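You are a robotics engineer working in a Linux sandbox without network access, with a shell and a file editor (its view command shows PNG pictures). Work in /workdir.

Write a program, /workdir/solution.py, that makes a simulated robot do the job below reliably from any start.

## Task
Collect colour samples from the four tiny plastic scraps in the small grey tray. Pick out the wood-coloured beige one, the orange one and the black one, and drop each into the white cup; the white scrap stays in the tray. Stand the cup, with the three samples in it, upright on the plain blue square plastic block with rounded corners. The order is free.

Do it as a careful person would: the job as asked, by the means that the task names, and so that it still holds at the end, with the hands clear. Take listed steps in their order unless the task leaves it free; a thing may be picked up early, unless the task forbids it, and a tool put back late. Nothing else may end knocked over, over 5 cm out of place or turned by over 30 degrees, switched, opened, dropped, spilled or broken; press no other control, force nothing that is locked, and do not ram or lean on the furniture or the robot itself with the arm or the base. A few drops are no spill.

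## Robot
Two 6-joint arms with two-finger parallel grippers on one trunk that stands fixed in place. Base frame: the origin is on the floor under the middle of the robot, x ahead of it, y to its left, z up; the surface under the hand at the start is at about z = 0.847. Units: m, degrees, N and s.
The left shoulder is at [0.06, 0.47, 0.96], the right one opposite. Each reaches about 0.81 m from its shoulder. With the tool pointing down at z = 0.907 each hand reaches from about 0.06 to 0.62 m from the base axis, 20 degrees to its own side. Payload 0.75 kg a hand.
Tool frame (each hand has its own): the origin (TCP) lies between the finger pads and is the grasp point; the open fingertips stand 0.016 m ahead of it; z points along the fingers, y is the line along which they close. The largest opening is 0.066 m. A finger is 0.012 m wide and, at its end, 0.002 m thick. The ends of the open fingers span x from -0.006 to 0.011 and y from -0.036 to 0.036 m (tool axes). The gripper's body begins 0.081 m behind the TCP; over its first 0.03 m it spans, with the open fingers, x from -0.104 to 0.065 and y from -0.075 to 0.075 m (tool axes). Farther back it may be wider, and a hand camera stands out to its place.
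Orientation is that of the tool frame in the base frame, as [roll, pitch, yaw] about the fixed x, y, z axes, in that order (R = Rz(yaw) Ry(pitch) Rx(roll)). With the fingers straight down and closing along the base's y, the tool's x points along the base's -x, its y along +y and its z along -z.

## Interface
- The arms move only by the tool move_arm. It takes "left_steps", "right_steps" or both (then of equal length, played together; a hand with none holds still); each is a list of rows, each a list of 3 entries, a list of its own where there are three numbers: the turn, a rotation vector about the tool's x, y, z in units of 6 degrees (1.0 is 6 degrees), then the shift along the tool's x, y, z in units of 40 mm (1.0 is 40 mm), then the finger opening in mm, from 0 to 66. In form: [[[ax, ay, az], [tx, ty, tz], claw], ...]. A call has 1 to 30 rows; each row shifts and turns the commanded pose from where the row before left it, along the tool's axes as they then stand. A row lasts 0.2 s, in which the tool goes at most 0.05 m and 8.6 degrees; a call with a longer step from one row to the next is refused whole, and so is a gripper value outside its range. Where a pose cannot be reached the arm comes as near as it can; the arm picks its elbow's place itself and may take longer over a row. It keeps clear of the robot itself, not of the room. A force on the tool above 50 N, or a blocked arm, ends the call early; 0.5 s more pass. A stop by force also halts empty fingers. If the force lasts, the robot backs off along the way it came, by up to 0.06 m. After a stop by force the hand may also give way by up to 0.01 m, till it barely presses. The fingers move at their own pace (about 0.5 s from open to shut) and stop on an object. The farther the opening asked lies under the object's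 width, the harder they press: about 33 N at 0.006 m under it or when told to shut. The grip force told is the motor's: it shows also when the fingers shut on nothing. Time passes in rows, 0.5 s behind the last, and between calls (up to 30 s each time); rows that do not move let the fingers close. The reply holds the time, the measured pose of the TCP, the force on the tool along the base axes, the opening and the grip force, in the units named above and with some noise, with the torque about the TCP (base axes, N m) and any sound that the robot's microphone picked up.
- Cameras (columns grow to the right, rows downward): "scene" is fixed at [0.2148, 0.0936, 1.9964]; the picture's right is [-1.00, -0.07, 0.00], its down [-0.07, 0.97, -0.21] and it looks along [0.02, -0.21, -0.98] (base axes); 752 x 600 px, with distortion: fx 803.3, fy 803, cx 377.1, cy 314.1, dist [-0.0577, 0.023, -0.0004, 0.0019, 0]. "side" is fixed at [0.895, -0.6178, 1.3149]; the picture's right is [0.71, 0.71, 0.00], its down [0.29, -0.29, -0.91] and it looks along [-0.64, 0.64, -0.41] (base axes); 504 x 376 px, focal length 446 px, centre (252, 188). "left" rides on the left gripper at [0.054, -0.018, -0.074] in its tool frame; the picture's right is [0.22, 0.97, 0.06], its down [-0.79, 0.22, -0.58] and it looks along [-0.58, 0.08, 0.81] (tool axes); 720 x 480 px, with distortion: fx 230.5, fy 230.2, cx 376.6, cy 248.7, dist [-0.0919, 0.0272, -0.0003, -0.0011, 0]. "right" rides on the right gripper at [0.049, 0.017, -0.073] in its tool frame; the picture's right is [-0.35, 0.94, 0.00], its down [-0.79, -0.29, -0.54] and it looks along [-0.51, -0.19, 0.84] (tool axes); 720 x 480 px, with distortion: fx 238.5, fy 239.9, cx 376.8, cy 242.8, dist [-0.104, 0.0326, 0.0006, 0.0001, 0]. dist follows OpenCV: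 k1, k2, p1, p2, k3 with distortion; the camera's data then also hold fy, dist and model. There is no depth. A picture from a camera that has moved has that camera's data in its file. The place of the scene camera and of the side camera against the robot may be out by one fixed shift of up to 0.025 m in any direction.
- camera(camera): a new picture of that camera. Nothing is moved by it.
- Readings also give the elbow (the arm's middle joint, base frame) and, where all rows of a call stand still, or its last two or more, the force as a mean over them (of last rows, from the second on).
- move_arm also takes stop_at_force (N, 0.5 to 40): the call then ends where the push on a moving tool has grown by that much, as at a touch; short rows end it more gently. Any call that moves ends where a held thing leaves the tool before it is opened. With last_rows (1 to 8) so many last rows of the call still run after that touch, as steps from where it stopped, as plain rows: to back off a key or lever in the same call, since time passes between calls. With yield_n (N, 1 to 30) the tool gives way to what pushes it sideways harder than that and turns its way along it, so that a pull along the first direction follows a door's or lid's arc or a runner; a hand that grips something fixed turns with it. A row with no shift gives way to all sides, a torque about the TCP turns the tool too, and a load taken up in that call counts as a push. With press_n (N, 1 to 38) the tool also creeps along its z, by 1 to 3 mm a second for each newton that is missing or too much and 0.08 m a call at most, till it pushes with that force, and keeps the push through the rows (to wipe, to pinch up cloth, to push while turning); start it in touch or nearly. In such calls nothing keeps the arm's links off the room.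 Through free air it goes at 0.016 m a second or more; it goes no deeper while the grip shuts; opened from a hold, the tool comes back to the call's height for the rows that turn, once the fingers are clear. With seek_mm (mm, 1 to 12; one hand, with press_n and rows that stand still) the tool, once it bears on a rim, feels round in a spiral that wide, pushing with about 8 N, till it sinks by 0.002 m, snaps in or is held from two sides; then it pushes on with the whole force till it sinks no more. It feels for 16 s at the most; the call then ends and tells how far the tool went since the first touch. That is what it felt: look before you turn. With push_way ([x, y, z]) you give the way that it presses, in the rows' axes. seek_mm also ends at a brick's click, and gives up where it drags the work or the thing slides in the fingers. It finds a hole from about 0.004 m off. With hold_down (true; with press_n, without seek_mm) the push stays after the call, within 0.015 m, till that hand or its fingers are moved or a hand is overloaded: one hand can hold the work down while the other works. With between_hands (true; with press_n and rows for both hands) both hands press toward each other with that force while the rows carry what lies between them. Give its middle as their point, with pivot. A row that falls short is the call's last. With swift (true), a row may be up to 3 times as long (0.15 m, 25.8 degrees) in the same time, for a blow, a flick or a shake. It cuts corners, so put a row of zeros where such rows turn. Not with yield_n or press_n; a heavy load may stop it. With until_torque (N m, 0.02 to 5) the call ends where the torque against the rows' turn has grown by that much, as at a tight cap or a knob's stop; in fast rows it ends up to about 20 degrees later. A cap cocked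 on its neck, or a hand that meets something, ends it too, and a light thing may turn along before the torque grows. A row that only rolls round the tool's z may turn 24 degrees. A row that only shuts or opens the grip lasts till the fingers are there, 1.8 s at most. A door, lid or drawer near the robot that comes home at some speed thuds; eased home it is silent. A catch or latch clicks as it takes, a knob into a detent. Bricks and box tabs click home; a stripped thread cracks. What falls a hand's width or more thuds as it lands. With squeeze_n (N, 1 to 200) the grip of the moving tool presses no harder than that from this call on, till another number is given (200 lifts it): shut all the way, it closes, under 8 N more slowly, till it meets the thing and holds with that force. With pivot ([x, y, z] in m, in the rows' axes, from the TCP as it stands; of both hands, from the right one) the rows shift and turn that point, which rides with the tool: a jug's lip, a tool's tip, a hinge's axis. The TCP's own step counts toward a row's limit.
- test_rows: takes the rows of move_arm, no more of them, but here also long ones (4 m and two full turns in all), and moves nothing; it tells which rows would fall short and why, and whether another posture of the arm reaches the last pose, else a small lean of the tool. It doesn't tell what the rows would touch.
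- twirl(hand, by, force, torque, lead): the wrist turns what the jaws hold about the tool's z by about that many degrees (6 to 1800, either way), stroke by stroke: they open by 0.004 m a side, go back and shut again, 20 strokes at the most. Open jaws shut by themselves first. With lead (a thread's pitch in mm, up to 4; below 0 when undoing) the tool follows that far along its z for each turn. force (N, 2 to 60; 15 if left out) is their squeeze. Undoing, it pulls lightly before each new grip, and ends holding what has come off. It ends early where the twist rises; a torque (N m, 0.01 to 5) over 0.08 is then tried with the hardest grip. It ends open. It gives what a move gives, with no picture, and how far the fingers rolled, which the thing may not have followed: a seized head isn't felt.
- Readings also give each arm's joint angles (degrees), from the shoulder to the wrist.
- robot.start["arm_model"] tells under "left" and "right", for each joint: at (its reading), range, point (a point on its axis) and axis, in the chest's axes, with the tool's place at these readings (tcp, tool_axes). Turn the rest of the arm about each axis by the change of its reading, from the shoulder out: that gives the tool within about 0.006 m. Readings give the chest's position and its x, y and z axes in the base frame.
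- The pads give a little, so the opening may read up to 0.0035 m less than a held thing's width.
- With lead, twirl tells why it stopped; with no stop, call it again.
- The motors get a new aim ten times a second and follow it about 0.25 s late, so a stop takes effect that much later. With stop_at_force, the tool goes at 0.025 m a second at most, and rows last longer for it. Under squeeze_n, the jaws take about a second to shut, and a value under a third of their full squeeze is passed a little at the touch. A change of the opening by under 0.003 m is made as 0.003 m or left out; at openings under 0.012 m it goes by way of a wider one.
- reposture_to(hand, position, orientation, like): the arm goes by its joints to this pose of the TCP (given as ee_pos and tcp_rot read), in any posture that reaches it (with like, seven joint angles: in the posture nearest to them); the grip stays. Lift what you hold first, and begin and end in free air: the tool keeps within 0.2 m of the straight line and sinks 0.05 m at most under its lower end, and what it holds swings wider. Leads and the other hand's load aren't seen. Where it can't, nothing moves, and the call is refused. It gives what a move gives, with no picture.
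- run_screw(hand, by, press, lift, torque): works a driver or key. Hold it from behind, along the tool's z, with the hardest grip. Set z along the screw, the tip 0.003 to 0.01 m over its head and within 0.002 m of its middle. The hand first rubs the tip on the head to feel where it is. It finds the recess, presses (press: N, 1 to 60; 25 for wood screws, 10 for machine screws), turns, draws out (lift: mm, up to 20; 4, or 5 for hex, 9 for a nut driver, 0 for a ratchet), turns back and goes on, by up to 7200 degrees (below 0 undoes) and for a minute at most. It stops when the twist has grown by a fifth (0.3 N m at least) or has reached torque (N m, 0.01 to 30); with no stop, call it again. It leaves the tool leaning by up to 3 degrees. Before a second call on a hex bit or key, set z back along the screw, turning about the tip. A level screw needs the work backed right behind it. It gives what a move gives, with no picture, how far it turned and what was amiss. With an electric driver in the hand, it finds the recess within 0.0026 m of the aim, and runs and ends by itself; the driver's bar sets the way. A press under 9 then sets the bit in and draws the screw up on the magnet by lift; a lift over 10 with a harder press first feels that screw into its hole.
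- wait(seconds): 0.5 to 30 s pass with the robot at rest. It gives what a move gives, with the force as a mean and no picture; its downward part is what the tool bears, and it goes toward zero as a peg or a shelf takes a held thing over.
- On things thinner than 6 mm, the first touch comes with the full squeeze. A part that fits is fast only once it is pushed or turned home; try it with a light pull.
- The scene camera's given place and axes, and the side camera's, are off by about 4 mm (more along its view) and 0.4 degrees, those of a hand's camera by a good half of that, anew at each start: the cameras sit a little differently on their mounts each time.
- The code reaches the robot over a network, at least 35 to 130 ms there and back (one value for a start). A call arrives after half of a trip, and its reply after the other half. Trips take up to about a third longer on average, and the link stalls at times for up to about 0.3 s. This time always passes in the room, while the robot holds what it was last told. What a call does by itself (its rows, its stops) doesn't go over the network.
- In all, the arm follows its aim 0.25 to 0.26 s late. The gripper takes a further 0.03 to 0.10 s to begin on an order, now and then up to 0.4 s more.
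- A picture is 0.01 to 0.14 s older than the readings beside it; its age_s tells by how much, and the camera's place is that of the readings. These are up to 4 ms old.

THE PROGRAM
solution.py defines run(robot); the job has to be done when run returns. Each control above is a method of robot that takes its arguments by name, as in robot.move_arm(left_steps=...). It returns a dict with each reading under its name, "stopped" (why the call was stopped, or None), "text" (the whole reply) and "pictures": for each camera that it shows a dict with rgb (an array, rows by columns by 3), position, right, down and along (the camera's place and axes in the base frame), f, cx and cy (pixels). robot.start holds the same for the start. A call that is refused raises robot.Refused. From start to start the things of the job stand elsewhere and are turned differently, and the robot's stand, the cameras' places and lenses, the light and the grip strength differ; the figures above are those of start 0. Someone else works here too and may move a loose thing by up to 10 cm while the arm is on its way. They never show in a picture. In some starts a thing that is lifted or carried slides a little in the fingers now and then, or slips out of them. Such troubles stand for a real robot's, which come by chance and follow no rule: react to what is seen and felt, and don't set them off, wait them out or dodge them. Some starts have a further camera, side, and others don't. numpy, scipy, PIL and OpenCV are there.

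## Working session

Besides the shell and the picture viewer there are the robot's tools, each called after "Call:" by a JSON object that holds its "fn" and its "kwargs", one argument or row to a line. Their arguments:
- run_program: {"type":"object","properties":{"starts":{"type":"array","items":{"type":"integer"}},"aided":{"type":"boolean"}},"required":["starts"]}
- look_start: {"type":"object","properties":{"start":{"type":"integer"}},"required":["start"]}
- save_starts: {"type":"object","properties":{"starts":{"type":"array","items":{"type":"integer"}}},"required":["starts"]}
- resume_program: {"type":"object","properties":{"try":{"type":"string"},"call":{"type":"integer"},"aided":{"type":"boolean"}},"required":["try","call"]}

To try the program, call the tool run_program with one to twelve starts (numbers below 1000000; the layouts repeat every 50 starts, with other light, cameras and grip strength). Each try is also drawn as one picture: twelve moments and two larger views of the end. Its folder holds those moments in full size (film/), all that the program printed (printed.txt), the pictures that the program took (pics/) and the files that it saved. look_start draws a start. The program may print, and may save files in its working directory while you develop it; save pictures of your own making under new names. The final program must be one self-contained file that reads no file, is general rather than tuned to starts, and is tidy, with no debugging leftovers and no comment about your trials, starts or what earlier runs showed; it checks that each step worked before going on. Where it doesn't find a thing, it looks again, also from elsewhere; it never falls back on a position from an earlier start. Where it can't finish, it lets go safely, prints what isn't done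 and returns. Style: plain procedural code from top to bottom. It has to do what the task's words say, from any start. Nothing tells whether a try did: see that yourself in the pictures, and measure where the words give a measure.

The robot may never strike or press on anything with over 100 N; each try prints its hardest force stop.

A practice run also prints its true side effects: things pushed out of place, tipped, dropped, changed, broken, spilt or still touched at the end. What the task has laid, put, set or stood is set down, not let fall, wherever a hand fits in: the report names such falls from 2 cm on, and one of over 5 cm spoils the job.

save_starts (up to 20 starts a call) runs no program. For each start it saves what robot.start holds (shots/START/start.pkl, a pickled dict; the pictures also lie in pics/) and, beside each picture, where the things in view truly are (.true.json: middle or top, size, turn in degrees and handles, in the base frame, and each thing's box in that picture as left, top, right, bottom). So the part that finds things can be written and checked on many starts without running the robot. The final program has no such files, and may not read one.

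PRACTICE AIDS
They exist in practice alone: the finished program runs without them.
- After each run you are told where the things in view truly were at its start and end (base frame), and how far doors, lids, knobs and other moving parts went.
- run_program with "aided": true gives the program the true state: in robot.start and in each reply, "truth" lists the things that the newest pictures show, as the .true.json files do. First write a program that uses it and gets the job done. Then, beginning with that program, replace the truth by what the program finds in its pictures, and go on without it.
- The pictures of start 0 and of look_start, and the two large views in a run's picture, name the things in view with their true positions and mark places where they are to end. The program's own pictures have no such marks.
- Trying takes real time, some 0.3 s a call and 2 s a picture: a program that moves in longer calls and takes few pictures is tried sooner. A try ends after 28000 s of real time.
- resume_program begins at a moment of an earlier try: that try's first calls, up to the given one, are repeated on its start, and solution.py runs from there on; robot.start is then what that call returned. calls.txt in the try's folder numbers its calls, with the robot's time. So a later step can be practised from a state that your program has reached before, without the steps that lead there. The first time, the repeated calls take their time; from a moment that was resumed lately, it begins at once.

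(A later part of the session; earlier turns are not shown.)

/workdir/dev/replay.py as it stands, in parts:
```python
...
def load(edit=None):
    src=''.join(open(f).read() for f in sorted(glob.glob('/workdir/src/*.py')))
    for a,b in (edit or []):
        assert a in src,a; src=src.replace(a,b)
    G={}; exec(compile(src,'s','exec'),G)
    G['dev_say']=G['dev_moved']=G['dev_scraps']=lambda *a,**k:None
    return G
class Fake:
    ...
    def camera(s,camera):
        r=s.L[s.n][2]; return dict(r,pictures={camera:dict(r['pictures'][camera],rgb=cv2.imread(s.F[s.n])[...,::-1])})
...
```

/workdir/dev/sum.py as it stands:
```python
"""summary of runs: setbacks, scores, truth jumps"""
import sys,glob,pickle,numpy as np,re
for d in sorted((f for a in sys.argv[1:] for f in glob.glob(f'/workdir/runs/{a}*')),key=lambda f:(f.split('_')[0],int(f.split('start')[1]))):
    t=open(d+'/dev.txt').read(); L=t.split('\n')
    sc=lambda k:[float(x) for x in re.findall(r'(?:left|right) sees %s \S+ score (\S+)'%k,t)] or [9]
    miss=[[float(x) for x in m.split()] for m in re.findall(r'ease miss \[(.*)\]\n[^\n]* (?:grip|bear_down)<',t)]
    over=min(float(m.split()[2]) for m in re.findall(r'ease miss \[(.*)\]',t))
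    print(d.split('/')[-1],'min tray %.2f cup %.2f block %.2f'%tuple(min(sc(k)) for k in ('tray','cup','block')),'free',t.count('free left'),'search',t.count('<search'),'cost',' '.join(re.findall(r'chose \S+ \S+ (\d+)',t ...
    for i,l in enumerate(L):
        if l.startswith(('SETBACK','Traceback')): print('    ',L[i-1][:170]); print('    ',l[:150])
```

Call:
{"fn": "run_program", "kwargs": {
  "starts": [108,113,115,117,120,122,127,128,129,132,135,138],
  "aided": true
}}

```text
start 108: the program ran to its end; ended at 155 s after 112 calls; force stops 0; side effects: none; picture: runs/025_start108/film.png
truly, at the start (base frame, m): purge scrap middle [0.436, 0.232, 0.861], turned -18.0 degrees; desiccant cup middle [0.405, -0.015, 0.889], turned -89.0 degrees; purge scrap middle [0.468, 0.212, 0.861], turned 109.0 degrees; purge scrap middle [0.445, 0.18, 0.861], turned 68.0 degrees; weighing riser top [0.343, -0.18, 0.882], turned -75.0 degrees; weighing riser middle [0.343, -0.18, 0.867], turned -71.0 degrees; scrap tray middle [0.463, 0.192, 0.873], turned -87.0 degrees; purge scrap middle [0.475, 0.15, 0.861], turned -87.0 degrees; printed bracket middle [0.615, -0.024, 0.872], turned -2.0 degrees; printed gear middle [0.652, 0.19, 0.859], turned -138.0 degrees; sponge middle [0.624, -0.188, 0.868]; printed gear middle [0.655, 0.08, 0.859], turned -91.0 degrees
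truly, at the end (base frame, m): desiccant cup middle [0.342, -0.18, 0.92], turned -98.0 degrees; purge scrap middle [0.326, -0.188, 0.894], turned 87.0 degrees; purge scrap middle [0.338, -0.168, 0.893], turned -40.0 degrees; weighing riser top [0.343, -0.18, 0.882], turned -75.0 degrees; weighing riser middle [0.343, -0.18, 0.867], turned -71.0 degrees; scrap tray middle [0.462, 0.193, 0.873], turned -87.0 degrees
Done.

start 113: the program ran to its end; ended at 160 s after 115 calls; force stops 0; side effects: none; picture: runs/025_start113/film.png
truly, at the start (base frame, m): purge scrap middle [0.504, 0.227, 0.869], turned -49.0 degrees; desiccant cup middle [0.538, 0.004, 0.894], turned 8.0 degrees; purge scrap middle [0.518, 0.154, 0.869], turned -117.0 degrees; purge scrap middle [0.53, 0.193, 0.869], turned -123.0 degrees; weighing riser top [0.452, -0.103, 0.888], turned 77.0 degrees; weighing riser middle [0.452, -0.103, 0.874], turned 81.0 degrees; scrap tray middle [0.539, 0.181, 0.881], turned -85.0 degrees; purge scrap middle [0.553, 0.139, 0.869], turned -85.0 degrees; sponge middle [0.62, -0.042, 0.875]
truly, at the end (base frame, m): purge scrap middle [0.456, -0.109, 0.899], turned -117.0 degrees; desiccant cup middle [0.45, -0.1, 0.923], turned 2.0 degrees; purge scrap middle [0.46, -0.09, 0.897], turned 4.0 degrees; purge scrap middle [0.437, -0.101, 0.899], turned -39.0 degrees; weighing riser top [0.452, -0.103, 0.888], turned 77.0 degrees; weighing riser middle [0.452, -0.103, 0.874], turned 81.0 degrees
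truly, parts that move: printer nine bed slides from -220 (shut) to 24 (open) mm: -120 at the start, -120 to -120 on the way, -120 at the end
Done.

start 115: the program ran to its end; ended at 425 s after 259 calls; force stops 0; side effects: beads cup tipped; scrap on the floor; beads cup is still touched; scrap is still touched; beads cup was dropped, not set down; picture: runs/025_start115/film.png
truly, at the start (base frame, m): purge scrap middle [0.364, 0.218, 0.859], turned -118.0 degrees; desiccant cup middle [0.346, -0.137, 0.885], turned 3.0 degrees; purge scrap middle [0.37, 0.179, 0.859], turned -36.0 degrees; purge scrap middle [0.347, 0.152, 0.859], turned 102.0 degrees; weighing riser top [0.347, -0.277, 0.877], turned -95.0 degrees; purge scrap middle [0.355, 0.111, 0.859], turned -103.0 degrees; scrap tray middle [0.355, 0.159, 0.871], turned -103.0 degrees; weighing riser middle [0.347, -0.277, 0.863], turned -91.0 degrees; sponge middle [0.588, -0.122, 0.865]; printed gear middle [0.578, 0.167, 0.856], turned -32.0 degrees; printed bracket middle [0.62, 0.032, 0.867], turned 6.0 degrees
truly, at the end (base frame, m): desiccant cup middle [0.198, -0.072, 0.856], turned -124.0 degrees; purge scrap middle [0.701, -0.298, 0.006], turned -152.0 degrees; purge scrap middle [0.019, -0.215, 0.84], turned -169.0 degrees; weighing riser top [0.347, -0.277, 0.877], turned -95.0 degrees; weighing riser middle [0.347, -0.277, 0.863], turned -91.0 degrees; scrap tray middle [0.355, 0.16, 0.871], turned -102.0 degrees; purge scrap middle [0.355, 0.113, 0.859], turned -102.0 degrees
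truly, parts that move: dryer heat dial turns from -50 (shut) to 50 (open) degrees: -50 at the start, -50 to -50 on the way, -50 at the end; dryer start key slides from 0 (shut) to 2 (open) mm: -0 at the start, -0 to -0 on the way, -0 at the end; printer nine bed slides from -220 (shut) to 24 (open) mm: -120 at the start, -120 to -120 on the way, -120 at the end
Setback: the cup is not to be seen standing anywhere
Setback: the cup is not to be seen standing anywhere
Setback: the cup is not to be seen standing anywhere
Setback: the cup is not to be seen standing anywhere
Not done: the cup does not stand on the block

start 117: the program ran to its end; ended at 168 s after 112 calls; force stops 0; side effects: none; picture: runs/025_start117/film.png
truly, at the start (base frame, m): purge scrap middle [0.405, 0.119, 0.862], turned 58.0 degrees; desiccant cup middle [0.475, -0.036, 0.89], turned -90.0 degrees; purge scrap middle [0.349, 0.121, 0.862], turned -5.0 degrees; purge scrap middle [0.367, 0.185, 0.862], turned -154.0 degrees; weighing riser top [0.294, -0.269, 0.88], turned 53.0 degrees; scrap tray middle [0.379, 0.126, 0.874], turned -95.0 degrees; purge scrap middle [0.385, 0.082, 0.862], turned -95.0 degrees; weighing riser middle [0.294, -0.269, 0.866], turned 57.0 degrees; printed bracket middle [0.522, 0.133, 0.873], turned -8.0 degrees; printed gear middle [0.531, 0.198, 0.86], turned -20.0 degrees; sponge middle [0.569, -0.09, 0.869]; sanding block middle [0.548, -0.31, 0.867], turned -70.0 degrees; printed gear middle [0.586, 0.301, 0.86], turned -133.0 degrees
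truly, at the end (base frame, m): purge scrap middle [0.299, -0.26, 0.89], turned -150.0 degrees; desiccant cup middle [0.294, -0.267, 0.918], turned -91.0 degrees; purge scrap middle [0.277, -0.261, 0.892], turned -100.0 degrees; weighing riser top [0.294, -0.269, 0.88], turned 53.0 degrees; weighing riser middle [0.294, -0.269, 0.866], turned 57.0 degrees; scrap tray middle [0.371, 0.122, 0.874], turned -94.0 degrees; purge scrap middle [0.38, 0.08, 0.862], turned -94.0 degrees
truly, parts that move: printer nine bed key slides from 0 (shut) to 2 (open) mm: -0 at the start, -0 to -0 on the way, -0 at the end
Done.

start 120: the program ran to its end; ended at 179 s after 117 calls; force stops 0; side effects: none; picture: runs/025_start120/film.png
truly, at the start (base frame, m): purge scrap middle [0.415, 0.152, 0.866], turned 7.0 degrees; desiccant cup middle [0.478, -0.109, 0.893], turned 3.0 degrees; purge scrap middle [0.38, 0.192, 0.866], turned -153.0 degrees; purge scrap middle [0.38, 0.123, 0.866], turned -88.0 degrees; weighing riser top [0.363, -0.178, 0.888], turned 72.0 degrees; scrap tray middle [0.391, 0.15, 0.878], turned -74.0 degrees; weighing riser middle [0.363, -0.178, 0.873], turned 76.0 degrees; purge scrap middle [0.413, 0.11, 0.866], turned -74.0 degrees; printed gear middle [0.543, 0.236, 0.865], turned -47.0 degrees; printed bracket middle [0.579, 0.109, 0.877], turned -64.0 degrees; printed gear middle [0.652, 0.188, 0.865], turned -27.0 degrees
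truly, at the end (base frame, m): purge scrap middle [0.366, -0.188, 0.898], turned 107.0 degrees; desiccant cup middle [0.364, -0.177, 0.925], turned 7.0 degrees; purge scrap middle [0.375, -0.171, 0.9], turned -128.0 degrees; weighing riser top [0.363, -0.177, 0.888], turned 72.0 degrees; weighing riser middle [0.363, -0.177, 0.873], turned 76.0 degrees; scrap tray middle [0.392, 0.152, 0.878], turned -74.0 degrees; purge scrap middle [0.413, 0.112, 0.866], turned -74.0 degrees
Done.

start 122: the program ran to its end; ended at 176 s after 112 calls; force stops 0; side effects: none; picture: runs/025_start122/film.png
truly, at the start (base frame, m): purge scrap middle [0.373, 0.066, 0.862], turned 51.0 degrees; desiccant cup middle [0.324, -0.221, 0.887], turned 2.0 degrees; purge scrap middle [0.353, -0.004, 0.862], turned -175.0 degrees; purge scrap middle [0.337, 0.056, 0.862], turned -151.0 degrees; weighing riser top [0.416, -0.388, 0.882], turned -153.0 degrees; scrap tray middle [0.376, 0.025, 0.874], turned -77.0 degrees; purge scrap middle [0.395, -0.017, 0.862], turned -77.0 degrees; weighing riser middle [0.416, -0.388, 0.867], turned -149.0 degrees; printed bracket middle [0.55, 0.018, 0.87], turned 8.0 degrees; printed gear middle [0.517, 0.191, 0.859], turned -83.0 degrees; sponge middle [0.591, -0.098, 0.868]; sanding block middle [0.58, -0.4, 0.866], turned -12.0 degrees; printed gear middle [0.622, 0.162, 0.859], turned -11.0 degrees
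truly, at the end (base frame, m): purge scrap middle [0.428, -0.401, 0.894], turned -140.0 degrees; desiccant cup middle [0.416, -0.387, 0.918], turned -34.0 degrees; purge scrap middle [0.432, -0.383, 0.894], turned -160.0 degrees; purge scrap middle [0.41, -0.393, 0.892], turned 138.0 degrees; weighing riser top [0.416, -0.388, 0.882], turned -153.0 degrees; scrap tray middle [0.378, 0.027, 0.874], turned -78.0 degrees; weighing riser middle [0.416, -0.388, 0.867], turned -149.0 degrees; purge scrap middle [0.396, -0.016, 0.862], turned -78.0 degrees
truly, parts that move: dryer heat dial turns from -50 (shut) to 50 (open) degrees: -50 at the start, -50 to -50 on the way, -50 at the end
Done.

start 127: the program ran to its end; ended at 146 s after 111 calls; force stops 0; side effects: none; picture: runs/025_start127/film.png
truly, at the start (base frame, m): purge scrap middle [0.397, 0.267, 0.865], turned -149.0 degrees; desiccant cup middle [0.415, 0.127, 0.896], turned -116.0 degrees; purge scrap middle [0.335, 0.307, 0.865], turned -74.0 degrees; purge scrap middle [0.342, 0.218, 0.865], turned -100.0 degrees; weighing riser top [0.323, -0.004, 0.885], turned 110.0 degrees; scrap tray middle [0.366, 0.257, 0.878], turned -80.0 degrees; purge scrap middle [0.384, 0.211, 0.865], turned -80.0 degrees; printed clip middle [0.541, -0.44, 0.863], turned 98.0 degrees; printed gear middle [0.576, 0.292, 0.863], turned -74.0 degrees; sanding block middle [0.548, -0.342, 0.87], turned -1.0 degrees; job card middle [0.54, -0.606, 0.866], turned -87.0 degrees; pad of job cards middle [0.544, -0.603, 0.86], turned -89.0 degrees; printed gear middle [0.551, 0.205, 0.863], turned 87.0 degrees; printer nine screen middle [0.67, 0.283, 1.312], turned to -0.0 degrees (shut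 -12.0, open 25.0)
truly, at the end (base frame, m): purge scrap middle [0.311, 0.012, 0.896], turned 54.0 degrees; desiccant cup middle [0.323, -0.006, 0.926], turned -136.0 degrees; purge scrap middle [0.329, -0.002, 0.896], turned -109.0 degrees; purge scrap middle [0.332, -0.02, 0.897], turned -57.0 degrees; weighing riser top [0.323, -0.004, 0.885], turned 110.0 degrees; scrap tray middle [0.363, 0.257, 0.878], turned -80.0 degrees; purge scrap middle [0.382, 0.211, 0.865], turned -79.0 degrees; weighing riser middle [0.323, -0.004, 0.87], turned 114.0 degrees
truly, parts that move: printer nine screen turns from -12 (shut) to 25 (open) degrees: -0 at the start, -0 to -0 on the way, -0 at the end
Done.

start 128: the program ran to its end; ended at 155 s after 115 calls; force stops 0; side effects: none; picture: runs/025_start128/film.png
truly, at the start (base frame, m): purge scrap middle [0.451, 0.083, 0.851], turned 73.0 degrees; desiccant cup middle [0.405, -0.05, 0.88], turned 17.0 degrees; purge scrap middle [0.468, 0.108, 0.851], turned -157.0 degrees; purge scrap middle [0.421, 0.142, 0.851], turned 115.0 degrees; weighing riser top [0.42, -0.197, 0.873], turned -50.0 degrees; weighing riser middle [0.42, -0.197, 0.857], turned -46.0 degrees; scrap tray middle [0.451, 0.099, 0.863], turned -91.0 degrees; purge scrap middle [0.46, 0.056, 0.851], turned -91.0 degrees; printed bracket middle [0.57, -0.197, 0.86], turned 29.0 degrees; printed gear middle [0.586, 0.014, 0.849], turned 72.0 degrees
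truly, at the end (base frame, m): purge scrap middle [0.409, -0.183, 0.884], turned 115.0 degrees; desiccant cup middle [0.421, -0.198, 0.912], turned 1.0 degrees; purge scrap middle [0.426, -0.178, 0.883], turned 98.0 degrees; purge scrap middle [0.432, -0.194, 0.883], turned -4.0 degrees; weighing riser top [0.42, -0.197, 0.873], turned -50.0 degrees; weighing riser middle [0.42, -0.197, 0.857], turned -46.0 degrees
Done.

start 129: the program ran to its end; ended at 174 s after 118 calls; force stops 0; side effects: none; picture: runs/025_start129/film.png
truly, at the start (base frame, m): purge scrap middle [0.431, -0.101, 0.849], turned -85.0 degrees; desiccant cup middle [0.406, 0.037, 0.876], turned 24.0 degrees; purge scrap middle [0.481, -0.115, 0.849], turned -35.0 degrees; purge scrap middle [0.422, -0.151, 0.849], turned 26.0 degrees; weighing riser top [0.367, 0.279, 0.868], turned -174.0 degrees; scrap tray middle [0.469, -0.119, 0.861], turned 2.0 degrees; weighing riser middle [0.367, 0.279, 0.854], turned -170.0 degrees; purge scrap middle [0.514, -0.107, 0.849], turned 2.0 degrees; printed bracket middle [0.537, 0.072, 0.859], turned -25.0 degrees; printed gear middle [0.54, 0.24, 0.848], turned -45.0 degrees; printed gear middle [0.587, 0.123, 0.848], turned -9.0 degrees; sponge middle [0.611, -0.06, 0.856]; nail brush middle [0.613, -0.259, 0.857], turned -165.0 degrees
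truly, at the end (base frame, m): purge scrap middle [0.358, 0.276, 0.878], turned -22.0 degrees; desiccant cup middle [0.368, 0.278, 0.904], turned 44.0 degrees; purge scrap middle [0.363, 0.262, 0.879], turned 105.0 degrees; purge scrap middle [0.376, 0.274, 0.879], turned -145.0 degrees; weighing riser top [0.367, 0.279, 0.868], turned -174.0 degrees; weighing riser middle [0.367, 0.279, 0.854], turned -170.0 degrees
truly, parts that move: printer nine start key slides from 0 (shut) to 2 (open) mm: -0 at the start, -0 to -0 on the way, -0 at the end; printer nine heat key slides from 0 (shut) to 2 (open) mm: -0 at the start, -0 to -0 on the way, -0 at the end; printer nine bed key slides from 0 (shut) to 2 (open) mm: -0 at the start, -0 to -0 on the way, -0 at the end; printer nine screen turns from -12 (shut) to 25 (open) degrees: -0 at the start, -0 to -0 on the way, -0 at the end
Setback: a sample does not show in the cup
Done.

start 132: the program ran to its end; ended at 146 s after 109 calls; force stops 0; side effects: none; picture: runs/025_start132/film.png
truly, at the start (base frame, m): purge scrap middle [0.373, 0.213, 0.864], turned 18.0 degrees; desiccant cup middle [0.45, 0.005, 0.892], turned 108.0 degrees; purge scrap middle [0.388, 0.251, 0.864], turned 65.0 degrees; purge scrap middle [0.362, 0.287, 0.864], turned 93.0 degrees; weighing riser top [0.438, -0.186, 0.882], turned -58.0 degrees; scrap tray middle [0.39, 0.241, 0.876], turned -89.0 degrees; purge scrap middle [0.401, 0.195, 0.864], turned -89.0 degrees; weighing riser middle [0.438, -0.186, 0.868], turned -54.0 degrees; printed gear middle [0.556, 0.212, 0.862], turned -106.0 degrees; printer nine screen middle [0.7, 0.217, 1.311], turned to -0.0 degrees (shut -12.0, open 25.0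); printed bracket middle [0.649, -0.03, 0.873], turned -23.0 degrees; sponge middle [0.628, -0.182, 0.87]
truly, at the end (base frame, m): purge scrap middle [0.434, -0.202, 0.892], turned -51.0 degrees; desiccant cup middle [0.439, -0.185, 0.92], turned 98.0 degrees; weighing riser top [0.438, -0.186, 0.882], turned -58.0 degrees; scrap tray middle [0.382, 0.244, 0.876], turned -90.0 degrees; purge scrap middle [0.394, 0.198, 0.864], turned -90.0 degrees; weighing riser middle [0.438, -0.186, 0.868], turned -54.0 degrees
truly, parts that move: printer nine screen turns from -12 (shut) to 25 (open) degrees: -0 at the start, -0 to -0 on the way, -0 at the end
Done.

start 135: the program ran to its end; ended at 156 s after 114 calls; force stops 0; side effects: none; picture: runs/025_start135/film.png
truly, at the start (base frame, m): purge scrap middle [0.393, -0.138, 0.865], turned 115.0 degrees; desiccant cup middle [0.427, 0.056, 0.89], turned 73.0 degrees; purge scrap middle [0.427, -0.142, 0.865], turned 179.0 degrees; purge scrap middle [0.404, -0.191, 0.865], turned -3.0 degrees; weighing riser top [0.377, 0.302, 0.882], turned -92.0 degrees; scrap tray middle [0.421, -0.181, 0.877], turned -80.0 degrees; purge scrap middle [0.438, -0.222, 0.865], turned -80.0 degrees; weighing riser middle [0.377, 0.302, 0.868], turned -88.0 degrees; printed gear middle [0.542, 0.219, 0.863], turned -75.0 degrees; sponge middle [0.604, -0.099, 0.87]
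truly, at the end (base frame, m): purge scrap middle [0.386, 0.303, 0.895], turned -128.0 degrees; desiccant cup middle [0.375, 0.301, 0.919], turned 88.0 degrees; purge scrap middle [0.36, 0.305, 0.893], turned -140.0 degrees; purge scrap middle [0.382, 0.285, 0.893], turned -92.0 degrees; weighing riser top [0.377, 0.302, 0.882], turned -92.0 degrees; weighing riser middle [0.377, 0.302, 0.868], turned -88.0 degrees; scrap tray middle [0.422, -0.177, 0.877], turned -78.0 degrees; purge scrap middle [0.44, -0.218, 0.865], turned -78.0 degrees
truly, parts that move: printer nine screen turns from -12 (shut) to 25 (open) degrees: -0 at the start, -0 to -0 on the way, -0 at the end
Done.

start 138: the program ran to its end; ended at 151 s after 112 calls; force stops 0; side effects: none; picture: runs/025_start138/film.png
truly, at the start (base frame, m): purge scrap middle [0.392, 0.186, 0.853], turned 21.0 degrees; desiccant cup middle [0.495, 0.053, 0.879], turned -8.0 degrees; purge scrap middle [0.425, 0.223, 0.853], turned 31.0 degrees; purge scrap middle [0.4, 0.241, 0.853], turned -48.0 degrees; weighing riser top [0.453, -0.232, 0.874], turned -132.0 degrees; scrap tray middle [0.423, 0.206, 0.866], turned -88.0 degrees; purge scrap middle [0.435, 0.163, 0.853], turned -88.0 degrees; weighing riser middle [0.453, -0.232, 0.859], turned -128.0 degrees; printed bracket middle [0.532, -0.112, 0.864], turned -26.0 degrees; printed gear middle [0.593, 0.026, 0.852], turned -104.0 degrees; sponge middle [0.597, -0.245, 0.86]
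truly, at the end (base frame, m): purge scrap middle [0.449, -0.24, 0.884], turned -33.0 degrees; desiccant cup middle [0.455, -0.232, 0.91], turned -34.0 degrees; purge scrap middle [0.461, -0.233, 0.884], turned 55.0 degrees; purge scrap middle [0.447, -0.217, 0.885], turned -88.0 degrees; weighing riser top [0.453, -0.232, 0.874], turned -132.0 degrees; scrap tray middle [0.422, 0.207, 0.866], turned -88.0 degrees; purge scrap middle [0.434, 0.164, 0.853], turned -88.0 degrees; weighing riser middle [0.453, -0.232, 0.859], turned -128.0 degrees
truly, parts that move: printer nine bed slides from -220 (shut) to 24 (open) mm: -120 at the start, -120 to -120 on the way, -120 at the end
Done.
```

```bash
cd /workdir && python3 dev/sum.py 025 | cut -c1-190; grep -B14 -A8 -m1 "<search" runs/025_start115/dev.txt | cut -c1-210
```

```text
025_start108 min tray 0.70 cup 0.65 block 0.86 free 0 search 0 cost 0 0 9 grips 15.9 15.7 16.2 2.3 miss 0/-0 1/-1 1/1 0/2 over -2.3
025_start113 min tray 0.52 cup 0.67 block 0.80 free 0 search 0 cost 0 0 28 grips 14.2 13.8 15.4 5.1 miss 0/1 1/0 1/-0 1/1 over -6.6
025_start115 min tray 0.67 cup -0.00 block 0.84 free 0 search 0 cost 0 0 1 grips 14.4 14.9 14.4 2.1 miss 1/-0 1/0 0/-0 1/1 over -0.5
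     143   left sees cup 0/3 score -0.00 m0.00 v0.00 c0 [ 350.2 -277.5  878.4] -0 [38.  38.  73.9] err [ 2.  -0.5  0.7 -1.9  0.8 -0.8]
     SETBACK the cup is not to be seen standing anywhere
     181   left sees cup 0/3 score -0.00 m0.00 v0.00 c0 [ 350.2 -277.5  878.4] -0 [38.  38.  73.9] err [ 2.  -0.5  0.7 -1.9  0.8 -0.8]
     SETBACK the cup is not to be seen standing anywhere
     219   left sees cup 0/3 score -0.00 m0.00 v0.00 c0 [ 350.2 -277.5  878.4] -0 [38.  38.  73.9] err [ 2.  -0.5  0.7 -1.9  0.8 -0.8]
     SETBACK the cup is not to be seen standing anywhere
     257   left sees cup 0/3 score -0.00 m0.00 v0.00 c0 [ 350.2 -277.5  878.4] -0 [38.  38.  73.9] err [ 2.  -0.5  0.7 -1.9  0.8 -0.8]
     SETBACK the cup is not to be seen standing anywhere
025_start117 min tray 0.67 cup 0.67 block 0.89 free 0 search 0 cost 0 0 5 grips 14.1 13.1 17.9 13.1 3.2 miss 1/-1 0/1 0/-1 1/-1 over -4.5
025_start120 min tray 0.75 cup 0.67 block 0.88 free 0 search 0 cost 0 0 0 grips 14.2 14.2 13.9 3.5 miss 2/-0 1/1 1/1 1/0 over -1.5
025_start122 min tray 0.45 cup 0.55 block 0.85 free 0 search 0 cost 2 4 9 grips 16.2 15.8 15.8 3.2 miss 1/1 1/-2 0/-0 0/2 over -5.1
025_start127 min tray 0.64 cup 0.71 block 0.85 free 0 search 0 cost 1 2 17 grips 13.4 13.7 15.2 15.0 3.7 miss 1/0 1/1 0/0 1/3 over -3.6
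025_start128 min tray 0.65 cup 0.68 block 0.83 free 0 search 0 cost 0 0 10 grips 13.2 13.2 15.2 14.4 2.4 miss 0/-1 1/-2 1/0 1/1 over -6.7
025_start129 min tray 0.64 cup 0.70 block 0.81 free 0 search 0 cost 0 2 20 grips 13.9 13.3 13.3 2.6 miss 1/0 1/1 0/1 1/0 over -0.9
      86   scraps ora a134 (-11.7 -10.7) bei a81 (-10.6 3.2) whi a0 (3.5 -16.5) bla a23 (-21.9 0.6)
     SETBACK a sample does not show in the cup
025_start132 min tray 0.34 cup 0.67 block 0.86 free 0 search 0 cost 0 0 12 grips 13.7 14.0 15.1 14.6 2.8 miss 0/-0 0/-1 0/-0 1/-2 over -9.2
025_start135 min tray 0.45 cup 0.72 block 0.85 free 0 search 0 cost 0 3 17 grips 15.3 16.2 18.6 2.7 miss 1/0 0/-0 1/1 1/3 over -5.3
025_start138 min tray 0.69 cup 0.71 block 0.78 free 0 search 0 cost 0 0 2 grips 13.3 13.3 13.3 4.6 miss 1/1 1/1 1/1 2/-2 over -2.6
```

View /workdir/runs/025_start115/film.png

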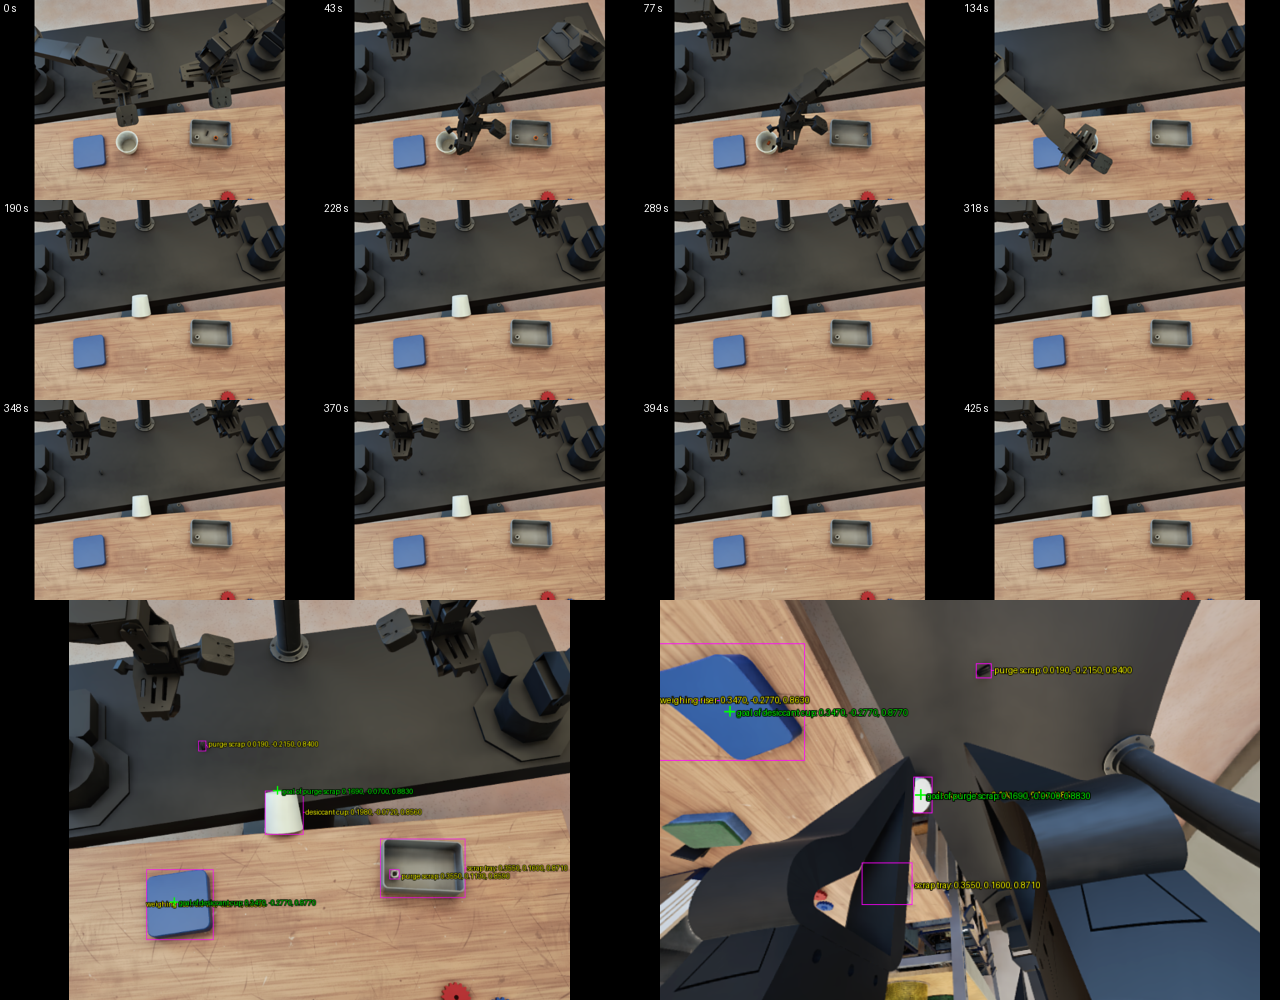

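```bash
cd /workdir && grep -A28 "grip<take_cup" runs/025_start115/dev.txt | cut -c1-210; python3 - <<'E'
import pickle,numpy as np
L,V=pickle.load(open('runs/025_start115/calls.pkl','rb'))
for i in range(95,110):
    for x in L[i][2].get('truth',[]):
        if x['name']=='desiccant cup': print(i,L[i][0],{k:x[k] for k in x if k not in('name','size','box')})
E
```

```text
 97 t138 r grip<take_cup<stand_cup [375, -159, 52, 51, -5, 4] lag [0.6 2.  6.9] F [4, 4, 8] w2.1 g16 
  carry right [50.4 -0.3 -0.1 34.9] 0.0
 98 t141 r go_through<travel<carry_to_block [369, -304, 121, 35, -4, 5] lag [-0.4  2.1 -3. ] F [14, 7, 3] w2.1 g15 
   hanging [-0.1  1.8 -1.  -0.9 -0.1  7.7] 0.76
 99   right sees block 0/1 score 0.84 m1.00 v0.46 c1 [ 350.  -278.3  849.2] -1 [52.9 52.9 29.2] err [ 0.3 -2.6  1.1  1.1  0.1  0.9]
100 t142 r ease_to<set_down<carry_to_block [367, -307, 105, 35, -4, 4] lag [ 0.   2.2 -0.7] F [10, 5, 4] w2.1 g16 
   ease miss [ 0.  -0.3 13.8]
101 t144 r ease_to<set_down<carry_to_block [368, -308, 103, 35, -3, 4] lag [1.6 1.3 5.4] F [2, 0, 6] w2.1 g16 
   ease miss [ 1.5 -0.8 11. ]
102 t144 r ease_to<set_down<carry_to_block [367, -307, 96, 35, -4, 4] lag [2.1 0.7 6.7] F [2, 0, 8] w2.1 g15 
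   ease miss [ 0.5 -0.6  4.8]
103 t145 r ease_to<set_down<carry_to_block [367, -306, 85, 35, -4, 4] lag [2.2 1.2 6.7] F [2, 0, 7] w2.1 g16 
   ease miss [0.2 0.5 7.4]
104 t146 r ease_to<set_down<carry_to_block [367, -306, 80, 35, -4, 4] lag [2.4 2.1 7. ] F [2, 1, 10] w2.1 g16 
   ease miss [0.2 0.9 2. ]
105 t148 r release<set_down<carry_to_block [367, -306, 80, 35, -5, 4] lag [2.4 2.  7. ] F [2, 0, 1] w26.1 g0 
  look left [-216.6  -43.9   33.6   81.5   -0.7   40.3] 45.2
  look right [37.4 -8.6 13.9 28.7  8.4 29.3] 5.3
106 t149 r go_through<travel<close_in [368, -254, 176, 38, -15, 6] lag [-0.2 -1.1  3.9] F [-15, -8, -7] w26.1 g0  heard: thud
107   right sees cup 2/3 score 0.32 m0.38 v1.00 c2 [ 274.7 -170.9  849.3] -0 [37.9 37.9 73.8] err [ 0.7 -3.1  1.4  1.5  0.3  0.9]
108 t153 r go_through<park<park_arms [81, -222, 216, 85, 0, 0] lag [ 0.8 -1.8 -5.1] F [0, -1, -9] w26.1 g0  heard: thud, thud, thud
109   scene sees cup 2/3 score 0.16 m0.22 v1.00 c6 [219.  -67.1 849.2] -0 [38.  38.  73.9] err [ 0.4  1.6 -0.2 -0.2  0.   0. ]
110 t156 r go_through<travel<look_towards [313, -303, 192, 34, 0, 1] lag [-3.5 -3.2  2.2] F [-11, -7, -6] w26.1 g0 
111   right sees cup 2/3 score 0.17 m0.23 v1.00 c4 [ 224.6 -131.7  849.3] -0 [37.9 37.9 73.8] err [ 0.6 -3.2  2.4  1.7  0.2  0.8]
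112 t159 r go_through<park<park_arms [81, -223, 220, 85, 1, 1] lag [ 0.8 -2.5 -0.6] F [-1, -11, -10] w26.1 g0 
113   scene sees cup 2/3 score 0.12 m0.18 v1.00 c6 [219.  -67.9 849.2] -0 [38.  38.  73.9] err [ 0.4  1.6 -0.2 -0.2  0.   0. ]
114 t162 r go_through<travel<look_towards [347, -209, 193, 43, 0, 0] lag [-3.8 -1.8  2.8] F [-12, -11, -9] w26.1 g0 
115   right sees cup 0/3 score 0.03 m0.04 v0.99 c0 [ 352.4 -276.8  878.4] -0 [38.  38.  73.9] err [-0.4 -2.9  0.9  1.1  0.3  0.8]
116 t166 r go_through<park<park_arms [81, -218, 219, 85, 1, 0] lag [ 0.9  1.6 -1.4] F [2, 12, 5] w26.1 g0 
95 move_arm {'centre': [0.346, -0.137, 0.885], 'yaw': 3.0, 'tilt': 0, 'foot_top_z': [0.848, 0.922]}
96 move_arm {'centre': [0.346, -0.137, 0.885], 'yaw': 3.0, 'tilt': 0, 'foot_top_z': [0.848, 0.922]}
97 move_arm {'centre': [0.349, -0.136, 0.886], 'yaw': -1.0, 'tilt': 2, 'foot_top_z': [0.848, 0.925]}
98 move_arm {'centre': [0.349, -0.273, 0.955], 'yaw': -17.0, 'tilt': 2, 'foot_top_z': [0.916, 0.993]}
99 camera {'centre': [0.349, -0.273, 0.955], 'yaw': -17.0, 'tilt': 2, 'foot_top_z': [0.916, 0.993]}
100 move_arm {'centre': [0.348, -0.278, 0.942], 'yaw': -17.0, 'tilt': 1, 'foot_top_z': [0.904, 0.98]}
101 move_arm {'centre': [0.349, -0.278, 0.938], 'yaw': -16.0, 'tilt': 0, 'foot_top_z': [0.901, 0.975]}
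102 move_arm {'centre': [0.348, -0.279, 0.932], 'yaw': -16.0, 'tilt': 1, 'foot_top_z': [0.894, 0.97]}
103 move_arm {'centre': [0.348, -0.277, 0.921], 'yaw': -17.0, 'tilt': 1, 'foot_top_z': [0.883, 0.959]}
104 move_arm {'centre': [0.348, -0.277, 0.916], 'yaw': -17.0, 'tilt': 1, 'foot_top_z': [0.877, 0.954]}
105 move_arm {'centre': [0.344, -0.266, 0.917], 'yaw': -22.0, 'tilt': 2, 'foot_top_z': [0.878, 0.956]}
106 move_arm {'centre': [0.297, -0.186, 0.909], 'yaw': 173.0, 'tilt': 146, 'foot_top_z': [0.851, 0.968]}
107 camera {'centre': [0.271, -0.172, 0.904], 'yaw': 170.0, 'tilt': 174, 'foot_top_z': [0.863, 0.946]}
108 move_arm {'centre': [0.196, -0.072, 0.857], 'yaw': -125.0, 'tilt': 128, 'foot_top_z': [0.793, 0.921]}
109 camera {'centre': [0.196, -0.072, 0.857], 'yaw': -125.0, 'tilt': 128, 'foot_top_z': [0.793, 0.921]}
```

```bash
cd /workdir && sed -n '103,107p' runs/025_start115/calls.txt; cat > solution.py <<'E'
import numpy as np
np.set_printoptions(precision=1,suppress=True)
def show(tag,r):
    c=[x for x in r.get("truth",[]) if x["name"]=="desiccant cup"]
    print(tag,np.array(r["right_ee_pos"])*1e3,r["right_gripper_width"],r["right_gripper_force"],r["right_contact_force"],[(x["centre"],x["tilt"],x["yaw"]) for x in c],r["stopped"])
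def run(robot):
    z=[0,0,0]
    robot.camera(camera="right")
    show("open",robot.move_arm(right_steps=[[z,z,26.1]]*2))
    robot.camera(camera="right")
    for k in range(4):
        show("up",robot.move_arm(right_steps=[[z,[0,0,-0.25],26.1]]))
        robot.camera(camera="right")
E
```

```text
103 145.2 s move_arm
104 146.0 s move_arm
105 147.6 s move_arm
106 149.4 s move_arm
107 149.5 s camera
```

Call:
{"fn": "resume_program", "kwargs": {
  "try": "025_start115",
  "call": 104,
  "aided": true
}}

```text
start 115: the program ran to its end; ended at 152 s after 11 calls; force stops 0; side effects: beads cup is still touched; picture: runs/026_start115/film.png
truly, at the start (base frame, m): purge scrap middle [0.364, 0.218, 0.859], turned -118.0 degrees; desiccant cup middle [0.346, -0.137, 0.885], turned 3.0 degrees; purge scrap middle [0.37, 0.179, 0.859], turned -36.0 degrees; purge scrap middle [0.347, 0.152, 0.859], turned 102.0 degrees; weighing riser top [0.347, -0.277, 0.877], turned -95.0 degrees; purge scrap middle [0.355, 0.111, 0.859], turned -103.0 degrees; scrap tray middle [0.355, 0.159, 0.871], turned -103.0 degrees; weighing riser middle [0.347, -0.277, 0.863], turned -91.0 degrees; sponge middle [0.588, -0.122, 0.865]; printed gear middle [0.578, 0.167, 0.856], turned -32.0 degrees; printed bracket middle [0.62, 0.032, 0.867], turned 6.0 degrees
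truly, at the end (base frame, m): purge scrap middle [0.338, -0.287, 0.912], turned -116.0 degrees; desiccant cup middle [0.343, -0.269, 0.939], turned -23.0 degrees; purge scrap middle [0.327, -0.26, 0.914], turned -28.0 degrees; purge scrap middle [0.349, -0.261, 0.913], turned -29.0 degrees; weighing riser top [0.347, -0.277, 0.877], turned -95.0 degrees; weighing riser middle [0.347, -0.277, 0.863], turned -91.0 degrees; printed clip middle [0.511, -0.484, 0.857], turned 132.0 degrees; sanding block middle [0.611, -0.403, 0.863], turned 3.0 degrees; sponge middle [0.588, -0.122, 0.865]; nail brush middle [0.649, -0.211, 0.865], turned -155.0 degrees; scrap tray middle [0.355, 0.16, 0.871], turned -102.0 degrees; purge scrap middle [0.355, 0.113, 0.859], turned -102.0 degrees; job card middle [0.535, -0.637, 0.858], turned -89.0 degrees; pad of job cards middle [0.539, -0.635, 0.853], turned -91.0 degrees; printed bracket middle [0.692, -0.084, 0.867], turned 24.0 degrees; marker pen middle [0.718, -0.491, 0.858], turned -119.0 degrees
open [ 370.4 -302.5  943.5] 0.0261 0.1 [1.2, 0.1, 0.0] [([0.344, -0.266, 0.917], 2, -22.0)] None
up [ 367.2 -303.8  943.8] 0.0261 0.0 [-3.6, -0.9, -5.1] [([0.34, -0.268, 0.917], 3, -22.0)] None
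up [ 367.2 -305.6  948.8] 0.0261 0.1 [-3.2, -0.4, -8.1] [([0.34, -0.27, 0.923], 4, -23.0)] None
up [ 368.9 -305.5  956.5] 0.0261 0.1 [-1.7, 0.8, -8.8] [([0.342, -0.269, 0.93], 4, -23.0)] None
up [ 369.9 -305.1  964.9] 0.0261 0.1 [-0.2, 0.9, -9.2] [([0.343, -0.269, 0.939], 5, -23.0)] None
```

```bash
cd /workdir && ls runs/026_start115/pics/*.png; python3 - <<'E'
import glob,cv2,numpy as np
F=sorted(glob.glob('runs/026_start115/pics/*right.png'))[-6:]
ims=[cv2.resize(cv2.imread(f)[40:380,180:640],None,fx=1.6,fy=1.6,interpolation=cv2.INTER_CUBIC) for f in (F[0],F[1])]
cv2.imwrite('view/m.png',np.hstack(ims))
E
```

```text
runs/026_start115/pics/128_right.png
runs/026_start115/pics/130_right.png
runs/026_start115/pics/133_right.png
runs/026_start115/pics/135_right.png
runs/026_start115/pics/137_right.png
runs/026_start115/pics/139_right.png
```

View /workdir/view/m.png

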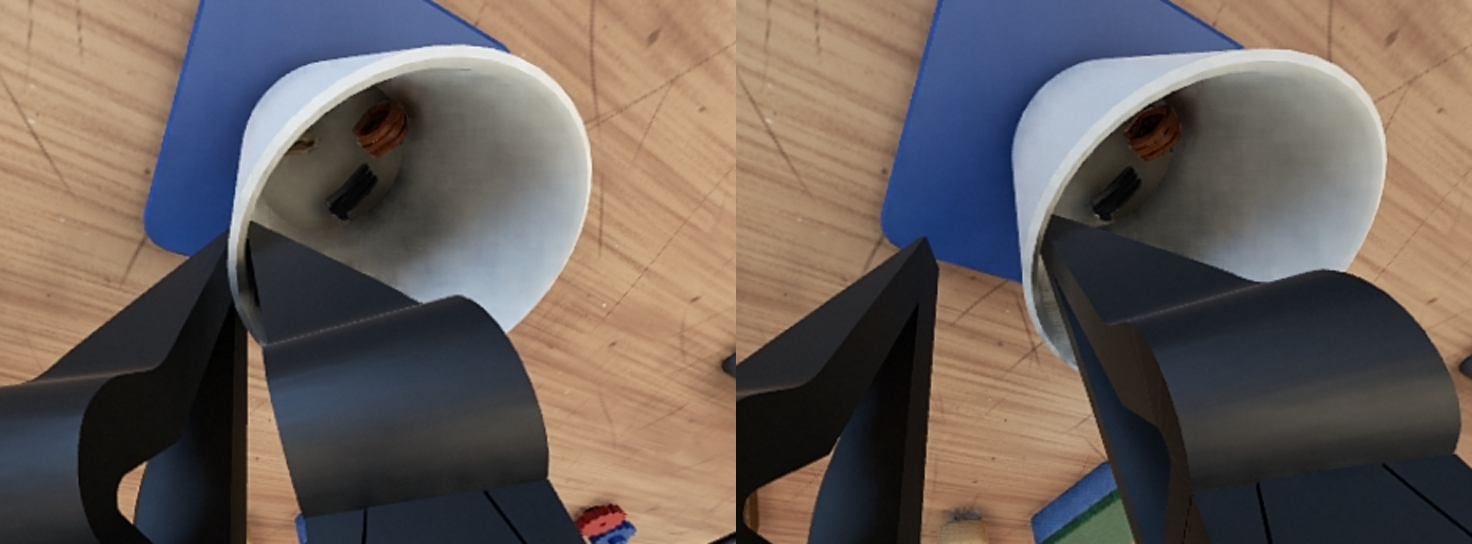

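```bash
cd /workdir && cat > /tmp/head.py <<'E'
import numpy as np
from scipy.spatial.transform import Rotation as Ro
np.set_printoptions(precision=1,suppress=True)
z=[0,0,0]
def show(tag,r):
    c=[x for x in r.get("truth",[]) if x["name"]=="desiccant cup"][0]
    A=Ro.from_euler("xyz",r["right_tcp_rot"],degrees=True).as_matrix(); p=np.array(r["right_ee_pos"])
    print(tag,"z%.1f"%(p[2]*1e3),"w%.1f g%.0f"%(r["right_gripper_width"]*1e3,r["right_gripper_force"]),"Fz%.0f"%r["right_contact_force"][2],"rel",(c["centre"]-p)@A*1e3,c["centre"],c["tilt"],r["stopped"] or "")
E
cat /tmp/head.py > solution.py; cat >> solution.py <<'E'
def run(robot):
    M=lambda tag,*rows,**k: show(tag,robot.move_arm(right_steps=list(rows),**k))
    M("open",[z,z,26.1],[z,z,26.1])
    for k in range(3): M("down",[z,[0,0,0.1],26.1])
    M("narrow",[z,z,40])
    for k in range(3): M("up",[z,[0,0,-0.3],40])
E
```

```text
(no output)
```

Call:
{"fn": "resume_program", "kwargs": {
  "try": "025_start115",
  "call": 104,
  "aided": true
}}

```text
start 115: the program ran to its end; ended at 154 s after 8 calls; force stops 0; side effects: the hand isn't clear of beads cup; picture: runs/027_start115/film.png
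truly, at the start (base frame, m): purge scrap middle [0.364, 0.218, 0.859], turned -118.0 degrees; desiccant cup middle [0.346, -0.137, 0.885], turned 3.0 degrees; purge scrap middle [0.37, 0.179, 0.859], turned -36.0 degrees; purge scrap middle [0.347, 0.152, 0.859], turned 102.0 degrees; weighing riser top [0.347, -0.277, 0.877], turned -95.0 degrees; purge scrap middle [0.355, 0.111, 0.859], turned -103.0 degrees; scrap tray middle [0.355, 0.159, 0.871], turned -103.0 degrees; weighing riser middle [0.347, -0.277, 0.863], turned -91.0 degrees; sponge middle [0.588, -0.122, 0.865]; printed gear middle [0.578, 0.167, 0.856], turned -32.0 degrees; printed bracket middle [0.62, 0.032, 0.867], turned 6.0 degrees
truly, at the end (base frame, m): purge scrap middle [0.342, -0.286, 0.888], turned -114.0 degrees; desiccant cup middle [0.344, -0.268, 0.915], turned -21.0 degrees; purge scrap middle [0.329, -0.258, 0.889], turned -26.0 degrees; purge scrap middle [0.352, -0.259, 0.889], turned -34.0 degrees; weighing riser top [0.347, -0.277, 0.877], turned -95.0 degrees; weighing riser middle [0.347, -0.277, 0.863], turned -91.0 degrees; printed clip middle [0.511, -0.484, 0.857], turned 132.0 degrees; sanding block middle [0.611, -0.403, 0.863], turned 3.0 degrees; sponge middle [0.588, -0.122, 0.865]; nail brush middle [0.649, -0.211, 0.865], turned -155.0 degrees; scrap tray middle [0.355, 0.16, 0.871], turned -102.0 degrees; purge scrap middle [0.355, 0.113, 0.859], turned -102.0 degrees; job card middle [0.535, -0.637, 0.858], turned -89.0 degrees; pad of job cards middle [0.539, -0.635, 0.853], turned -91.0 degrees; printed bracket middle [0.692, -0.084, 0.867], turned 24.0 degrees; marker pen middle [0.718, -0.491, 0.858], turned -119.0 degrees
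open z943.5 w26.1 g0 Fz1 rel [ 0.5 42.7 30.1] [0.344, -0.266, 0.917] 2 
down z939.3 w26.1 g0 Fz6 rel [ 0.2 40.2 27.8] [0.344, -0.268, 0.915] 0 
down z934.9 w26.1 g0 Fz6 rel [ 0.2 40.4 23.4] [0.344, -0.268, 0.915] 0 
down z931.2 w26.1 g0 Fz7 rel [ 0.2 40.4 19.7] [0.344, -0.268, 0.915] 0 
narrow z930.9 w40.1 g0 Fz-4 rel [-0.5 40.6 19.4] [0.344, -0.268, 0.915] 0 
up z933.0 w40.1 g0 Fz-5 rel [-3.5 39.7 21.5] [0.344, -0.268, 0.915] 0 
up z940.7 w40.1 g0 Fz-7 rel [-3.1 39.9 29.4] [0.344, -0.268, 0.915] 0 
up z949.3 w40.1 g0 Fz-10 rel [-3.4 40.3 38.2] [0.344, -0.268, 0.915] 0
```

```bash
cd /workdir && cat /tmp/head.py > solution.py; cat >> solution.py <<'E'
def rel(r):
    c=[x for x in r.get("truth",[]) if x["name"]=="desiccant cup"][0]
    A=Ro.from_euler("xyz",r["right_tcp_rot"],degrees=True).as_matrix(); return (c["centre"]-np.array(r["right_ee_pos"]))@A*1e3
def run(robot):
    M=lambda *rows,**k: robot.move_arm(right_steps=list(rows),**k)
    for force in (15,7,25,7,15,25,10,15,30):
        M([z,z,0],[z,z,0],squeeze_n=force)
        M([z,[0,0,-.4],0],[z,[0,0,-.4],0],*[[z,z,0]]*5)
        a=M([z,[0,0,.4],0],[z,[0,0,.4],0],[z,z,0])
        b=M([z,z,26],[z,z,26])
        c=M([z,[0,0,.2],26],[z,z,26]); M([z,[0,0,-.6],26]); M([z,[0.02,0,.4],26])
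        print(force,"w%.1f g%.0f"%(a["right_gripper_width"]*1e3,a["right_gripper_force"]),rel(a),rel(b)-rel(a),rel(c)-rel(b))
E
```

```text
(no output)
```

Call:
{"fn": "resume_program", "kwargs": {
  "try": "025_start115",
  "call": 96,
  "aided": true
}}

```text
start 115: the program ran to its end; ended at 220 s after 63 calls; force stops 0; side effects: the hand isn't clear of beads cup; picture: runs/028_start115/film.png
truly, at the start (base frame, m): purge scrap middle [0.364, 0.218, 0.859], turned -118.0 degrees; desiccant cup middle [0.346, -0.137, 0.885], turned 3.0 degrees; purge scrap middle [0.37, 0.179, 0.859], turned -36.0 degrees; purge scrap middle [0.347, 0.152, 0.859], turned 102.0 degrees; weighing riser top [0.347, -0.277, 0.877], turned -95.0 degrees; purge scrap middle [0.355, 0.111, 0.859], turned -103.0 degrees; scrap tray middle [0.355, 0.159, 0.871], turned -103.0 degrees; weighing riser middle [0.347, -0.277, 0.863], turned -91.0 degrees; sponge middle [0.588, -0.122, 0.865]; printed gear middle [0.578, 0.167, 0.856], turned -32.0 degrees; printed bracket middle [0.62, 0.032, 0.867], turned 6.0 degrees
truly, at the end (base frame, m): purge scrap middle [0.349, -0.147, 0.858], turned -136.0 degrees; desiccant cup middle [0.345, -0.143, 0.885], turned 4.0 degrees; purge scrap middle [0.337, -0.131, 0.858], turned -168.0 degrees; purge scrap middle [0.353, -0.128, 0.858], turned -4.0 degrees; weighing riser top [0.347, -0.277, 0.877], turned -95.0 degrees; weighing riser middle [0.347, -0.277, 0.863], turned -91.0 degrees; sponge middle [0.588, -0.122, 0.865]; purge scrap middle [0.355, 0.113, 0.859], turned -102.0 degrees; nail brush middle [0.649, -0.211, 0.865], turned -155.0 degrees; printed bracket middle [0.62, 0.032, 0.867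], turned 6.0 degrees; printed bracket middle [0.692, -0.084, 0.867], turned 24.0 degrees; scrap tray middle [0.355, 0.16, 0.871], turned -102.0 degrees; sanding block middle [0.611, -0.403, 0.863], turned 3.0 degrees; printed clip middle [0.511, -0.484, 0.857], turned 132.0 degrees; printed gear middle [0.578, 0.167, 0.856], turned -32.0 degrees; usb stick middle [0.803, -0.281, 0.853], turned -112.0 degrees
15 w2.1 g16 [ 3.9 30.2 29.8] [-0.4 10.   1.9] [ 0.6 -0.7 -6. ]
7 w2.3 g12 [ 3.6 30.7 25.7] [0.9 9.6 2.9] [ 0.4 -0.8 -5.4]
25 w2.0 g26 [ 4.3 29.9 23.3] [0.3 0.7 2.7] [ 0.1  0.6 -4.2]
7 w2.7 g6 [ 4.4 30.8 23.5] [-0.3  1.1  2.1] [ 0.9  0.  -3.7]
15 w2.2 g16 [ 3.9 30.4 22.6] [0.7 2.1 3.9] [ 0.7 -0.  -4.8]
25 w2.2 g26 [ 2.9 30.3 23.1] [ 2.5 -7.6  4.3] [-0.3 -0.6 -6.5]
10 w2.9 g11 [ 3.5 30.2 23.8] [-2.   4.   5.2] [ 1.2  0.5 -5.1]
15 w3.5 g16 [ 3.6 30.1 22.8] [-1.   1.5  4.2] [ 0.8  0.4 -4.3]
30 w3.1 g26 [ 3.2 30.2 25.1] [0.6 1.5 3. ] [ 2.8 -0.8 -3.2]
```

```bash
cd /workdir && cat /tmp/head.py > solution.py; cat >> solution.py <<'E'
def rel(r):
    c=[x for x in r.get("truth",[]) if x["name"]=="desiccant cup"][0]
    A=Ro.from_euler("xyz",r["right_tcp_rot"],degrees=True).as_matrix(); return (c["centre"]-np.array(r["right_ee_pos"]))@A*1e3
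def run(robot):
    M=lambda *rows,**k: robot.move_arm(right_steps=list(rows),**k)
    for pre,w,force in ((7,0,15),(7,1.5,200),(0,0,15),(7,0,7),(7,1,200),(0,0,15)):
        if pre: M([z,z,pre],[z,z,pre])
        M([z,z,w],[z,z,w],squeeze_n=force)
        m=M([z,[0,0,-.4],w],[z,[0,0,-.4],w],*[[z,z,w]]*5)
        a=M([z,[0,0,.4],w],[z,[0,0,.4],w],[z,z,w])
        b=M([z,z,24],[z,z,24])
        c=M([z,[0,0,.2],24],[z,z,24]); M([z,[0,0,-.7],24]); M([z,[0.02,0,.4],24])
        print(pre,w,force,"w%.1f g%.0f"%(a["right_gripper_width"]*1e3,a["right_gripper_force"]),rel(m),rel(b)-rel(a),rel(c)-rel(b))
E
```

```text
(no output)
```

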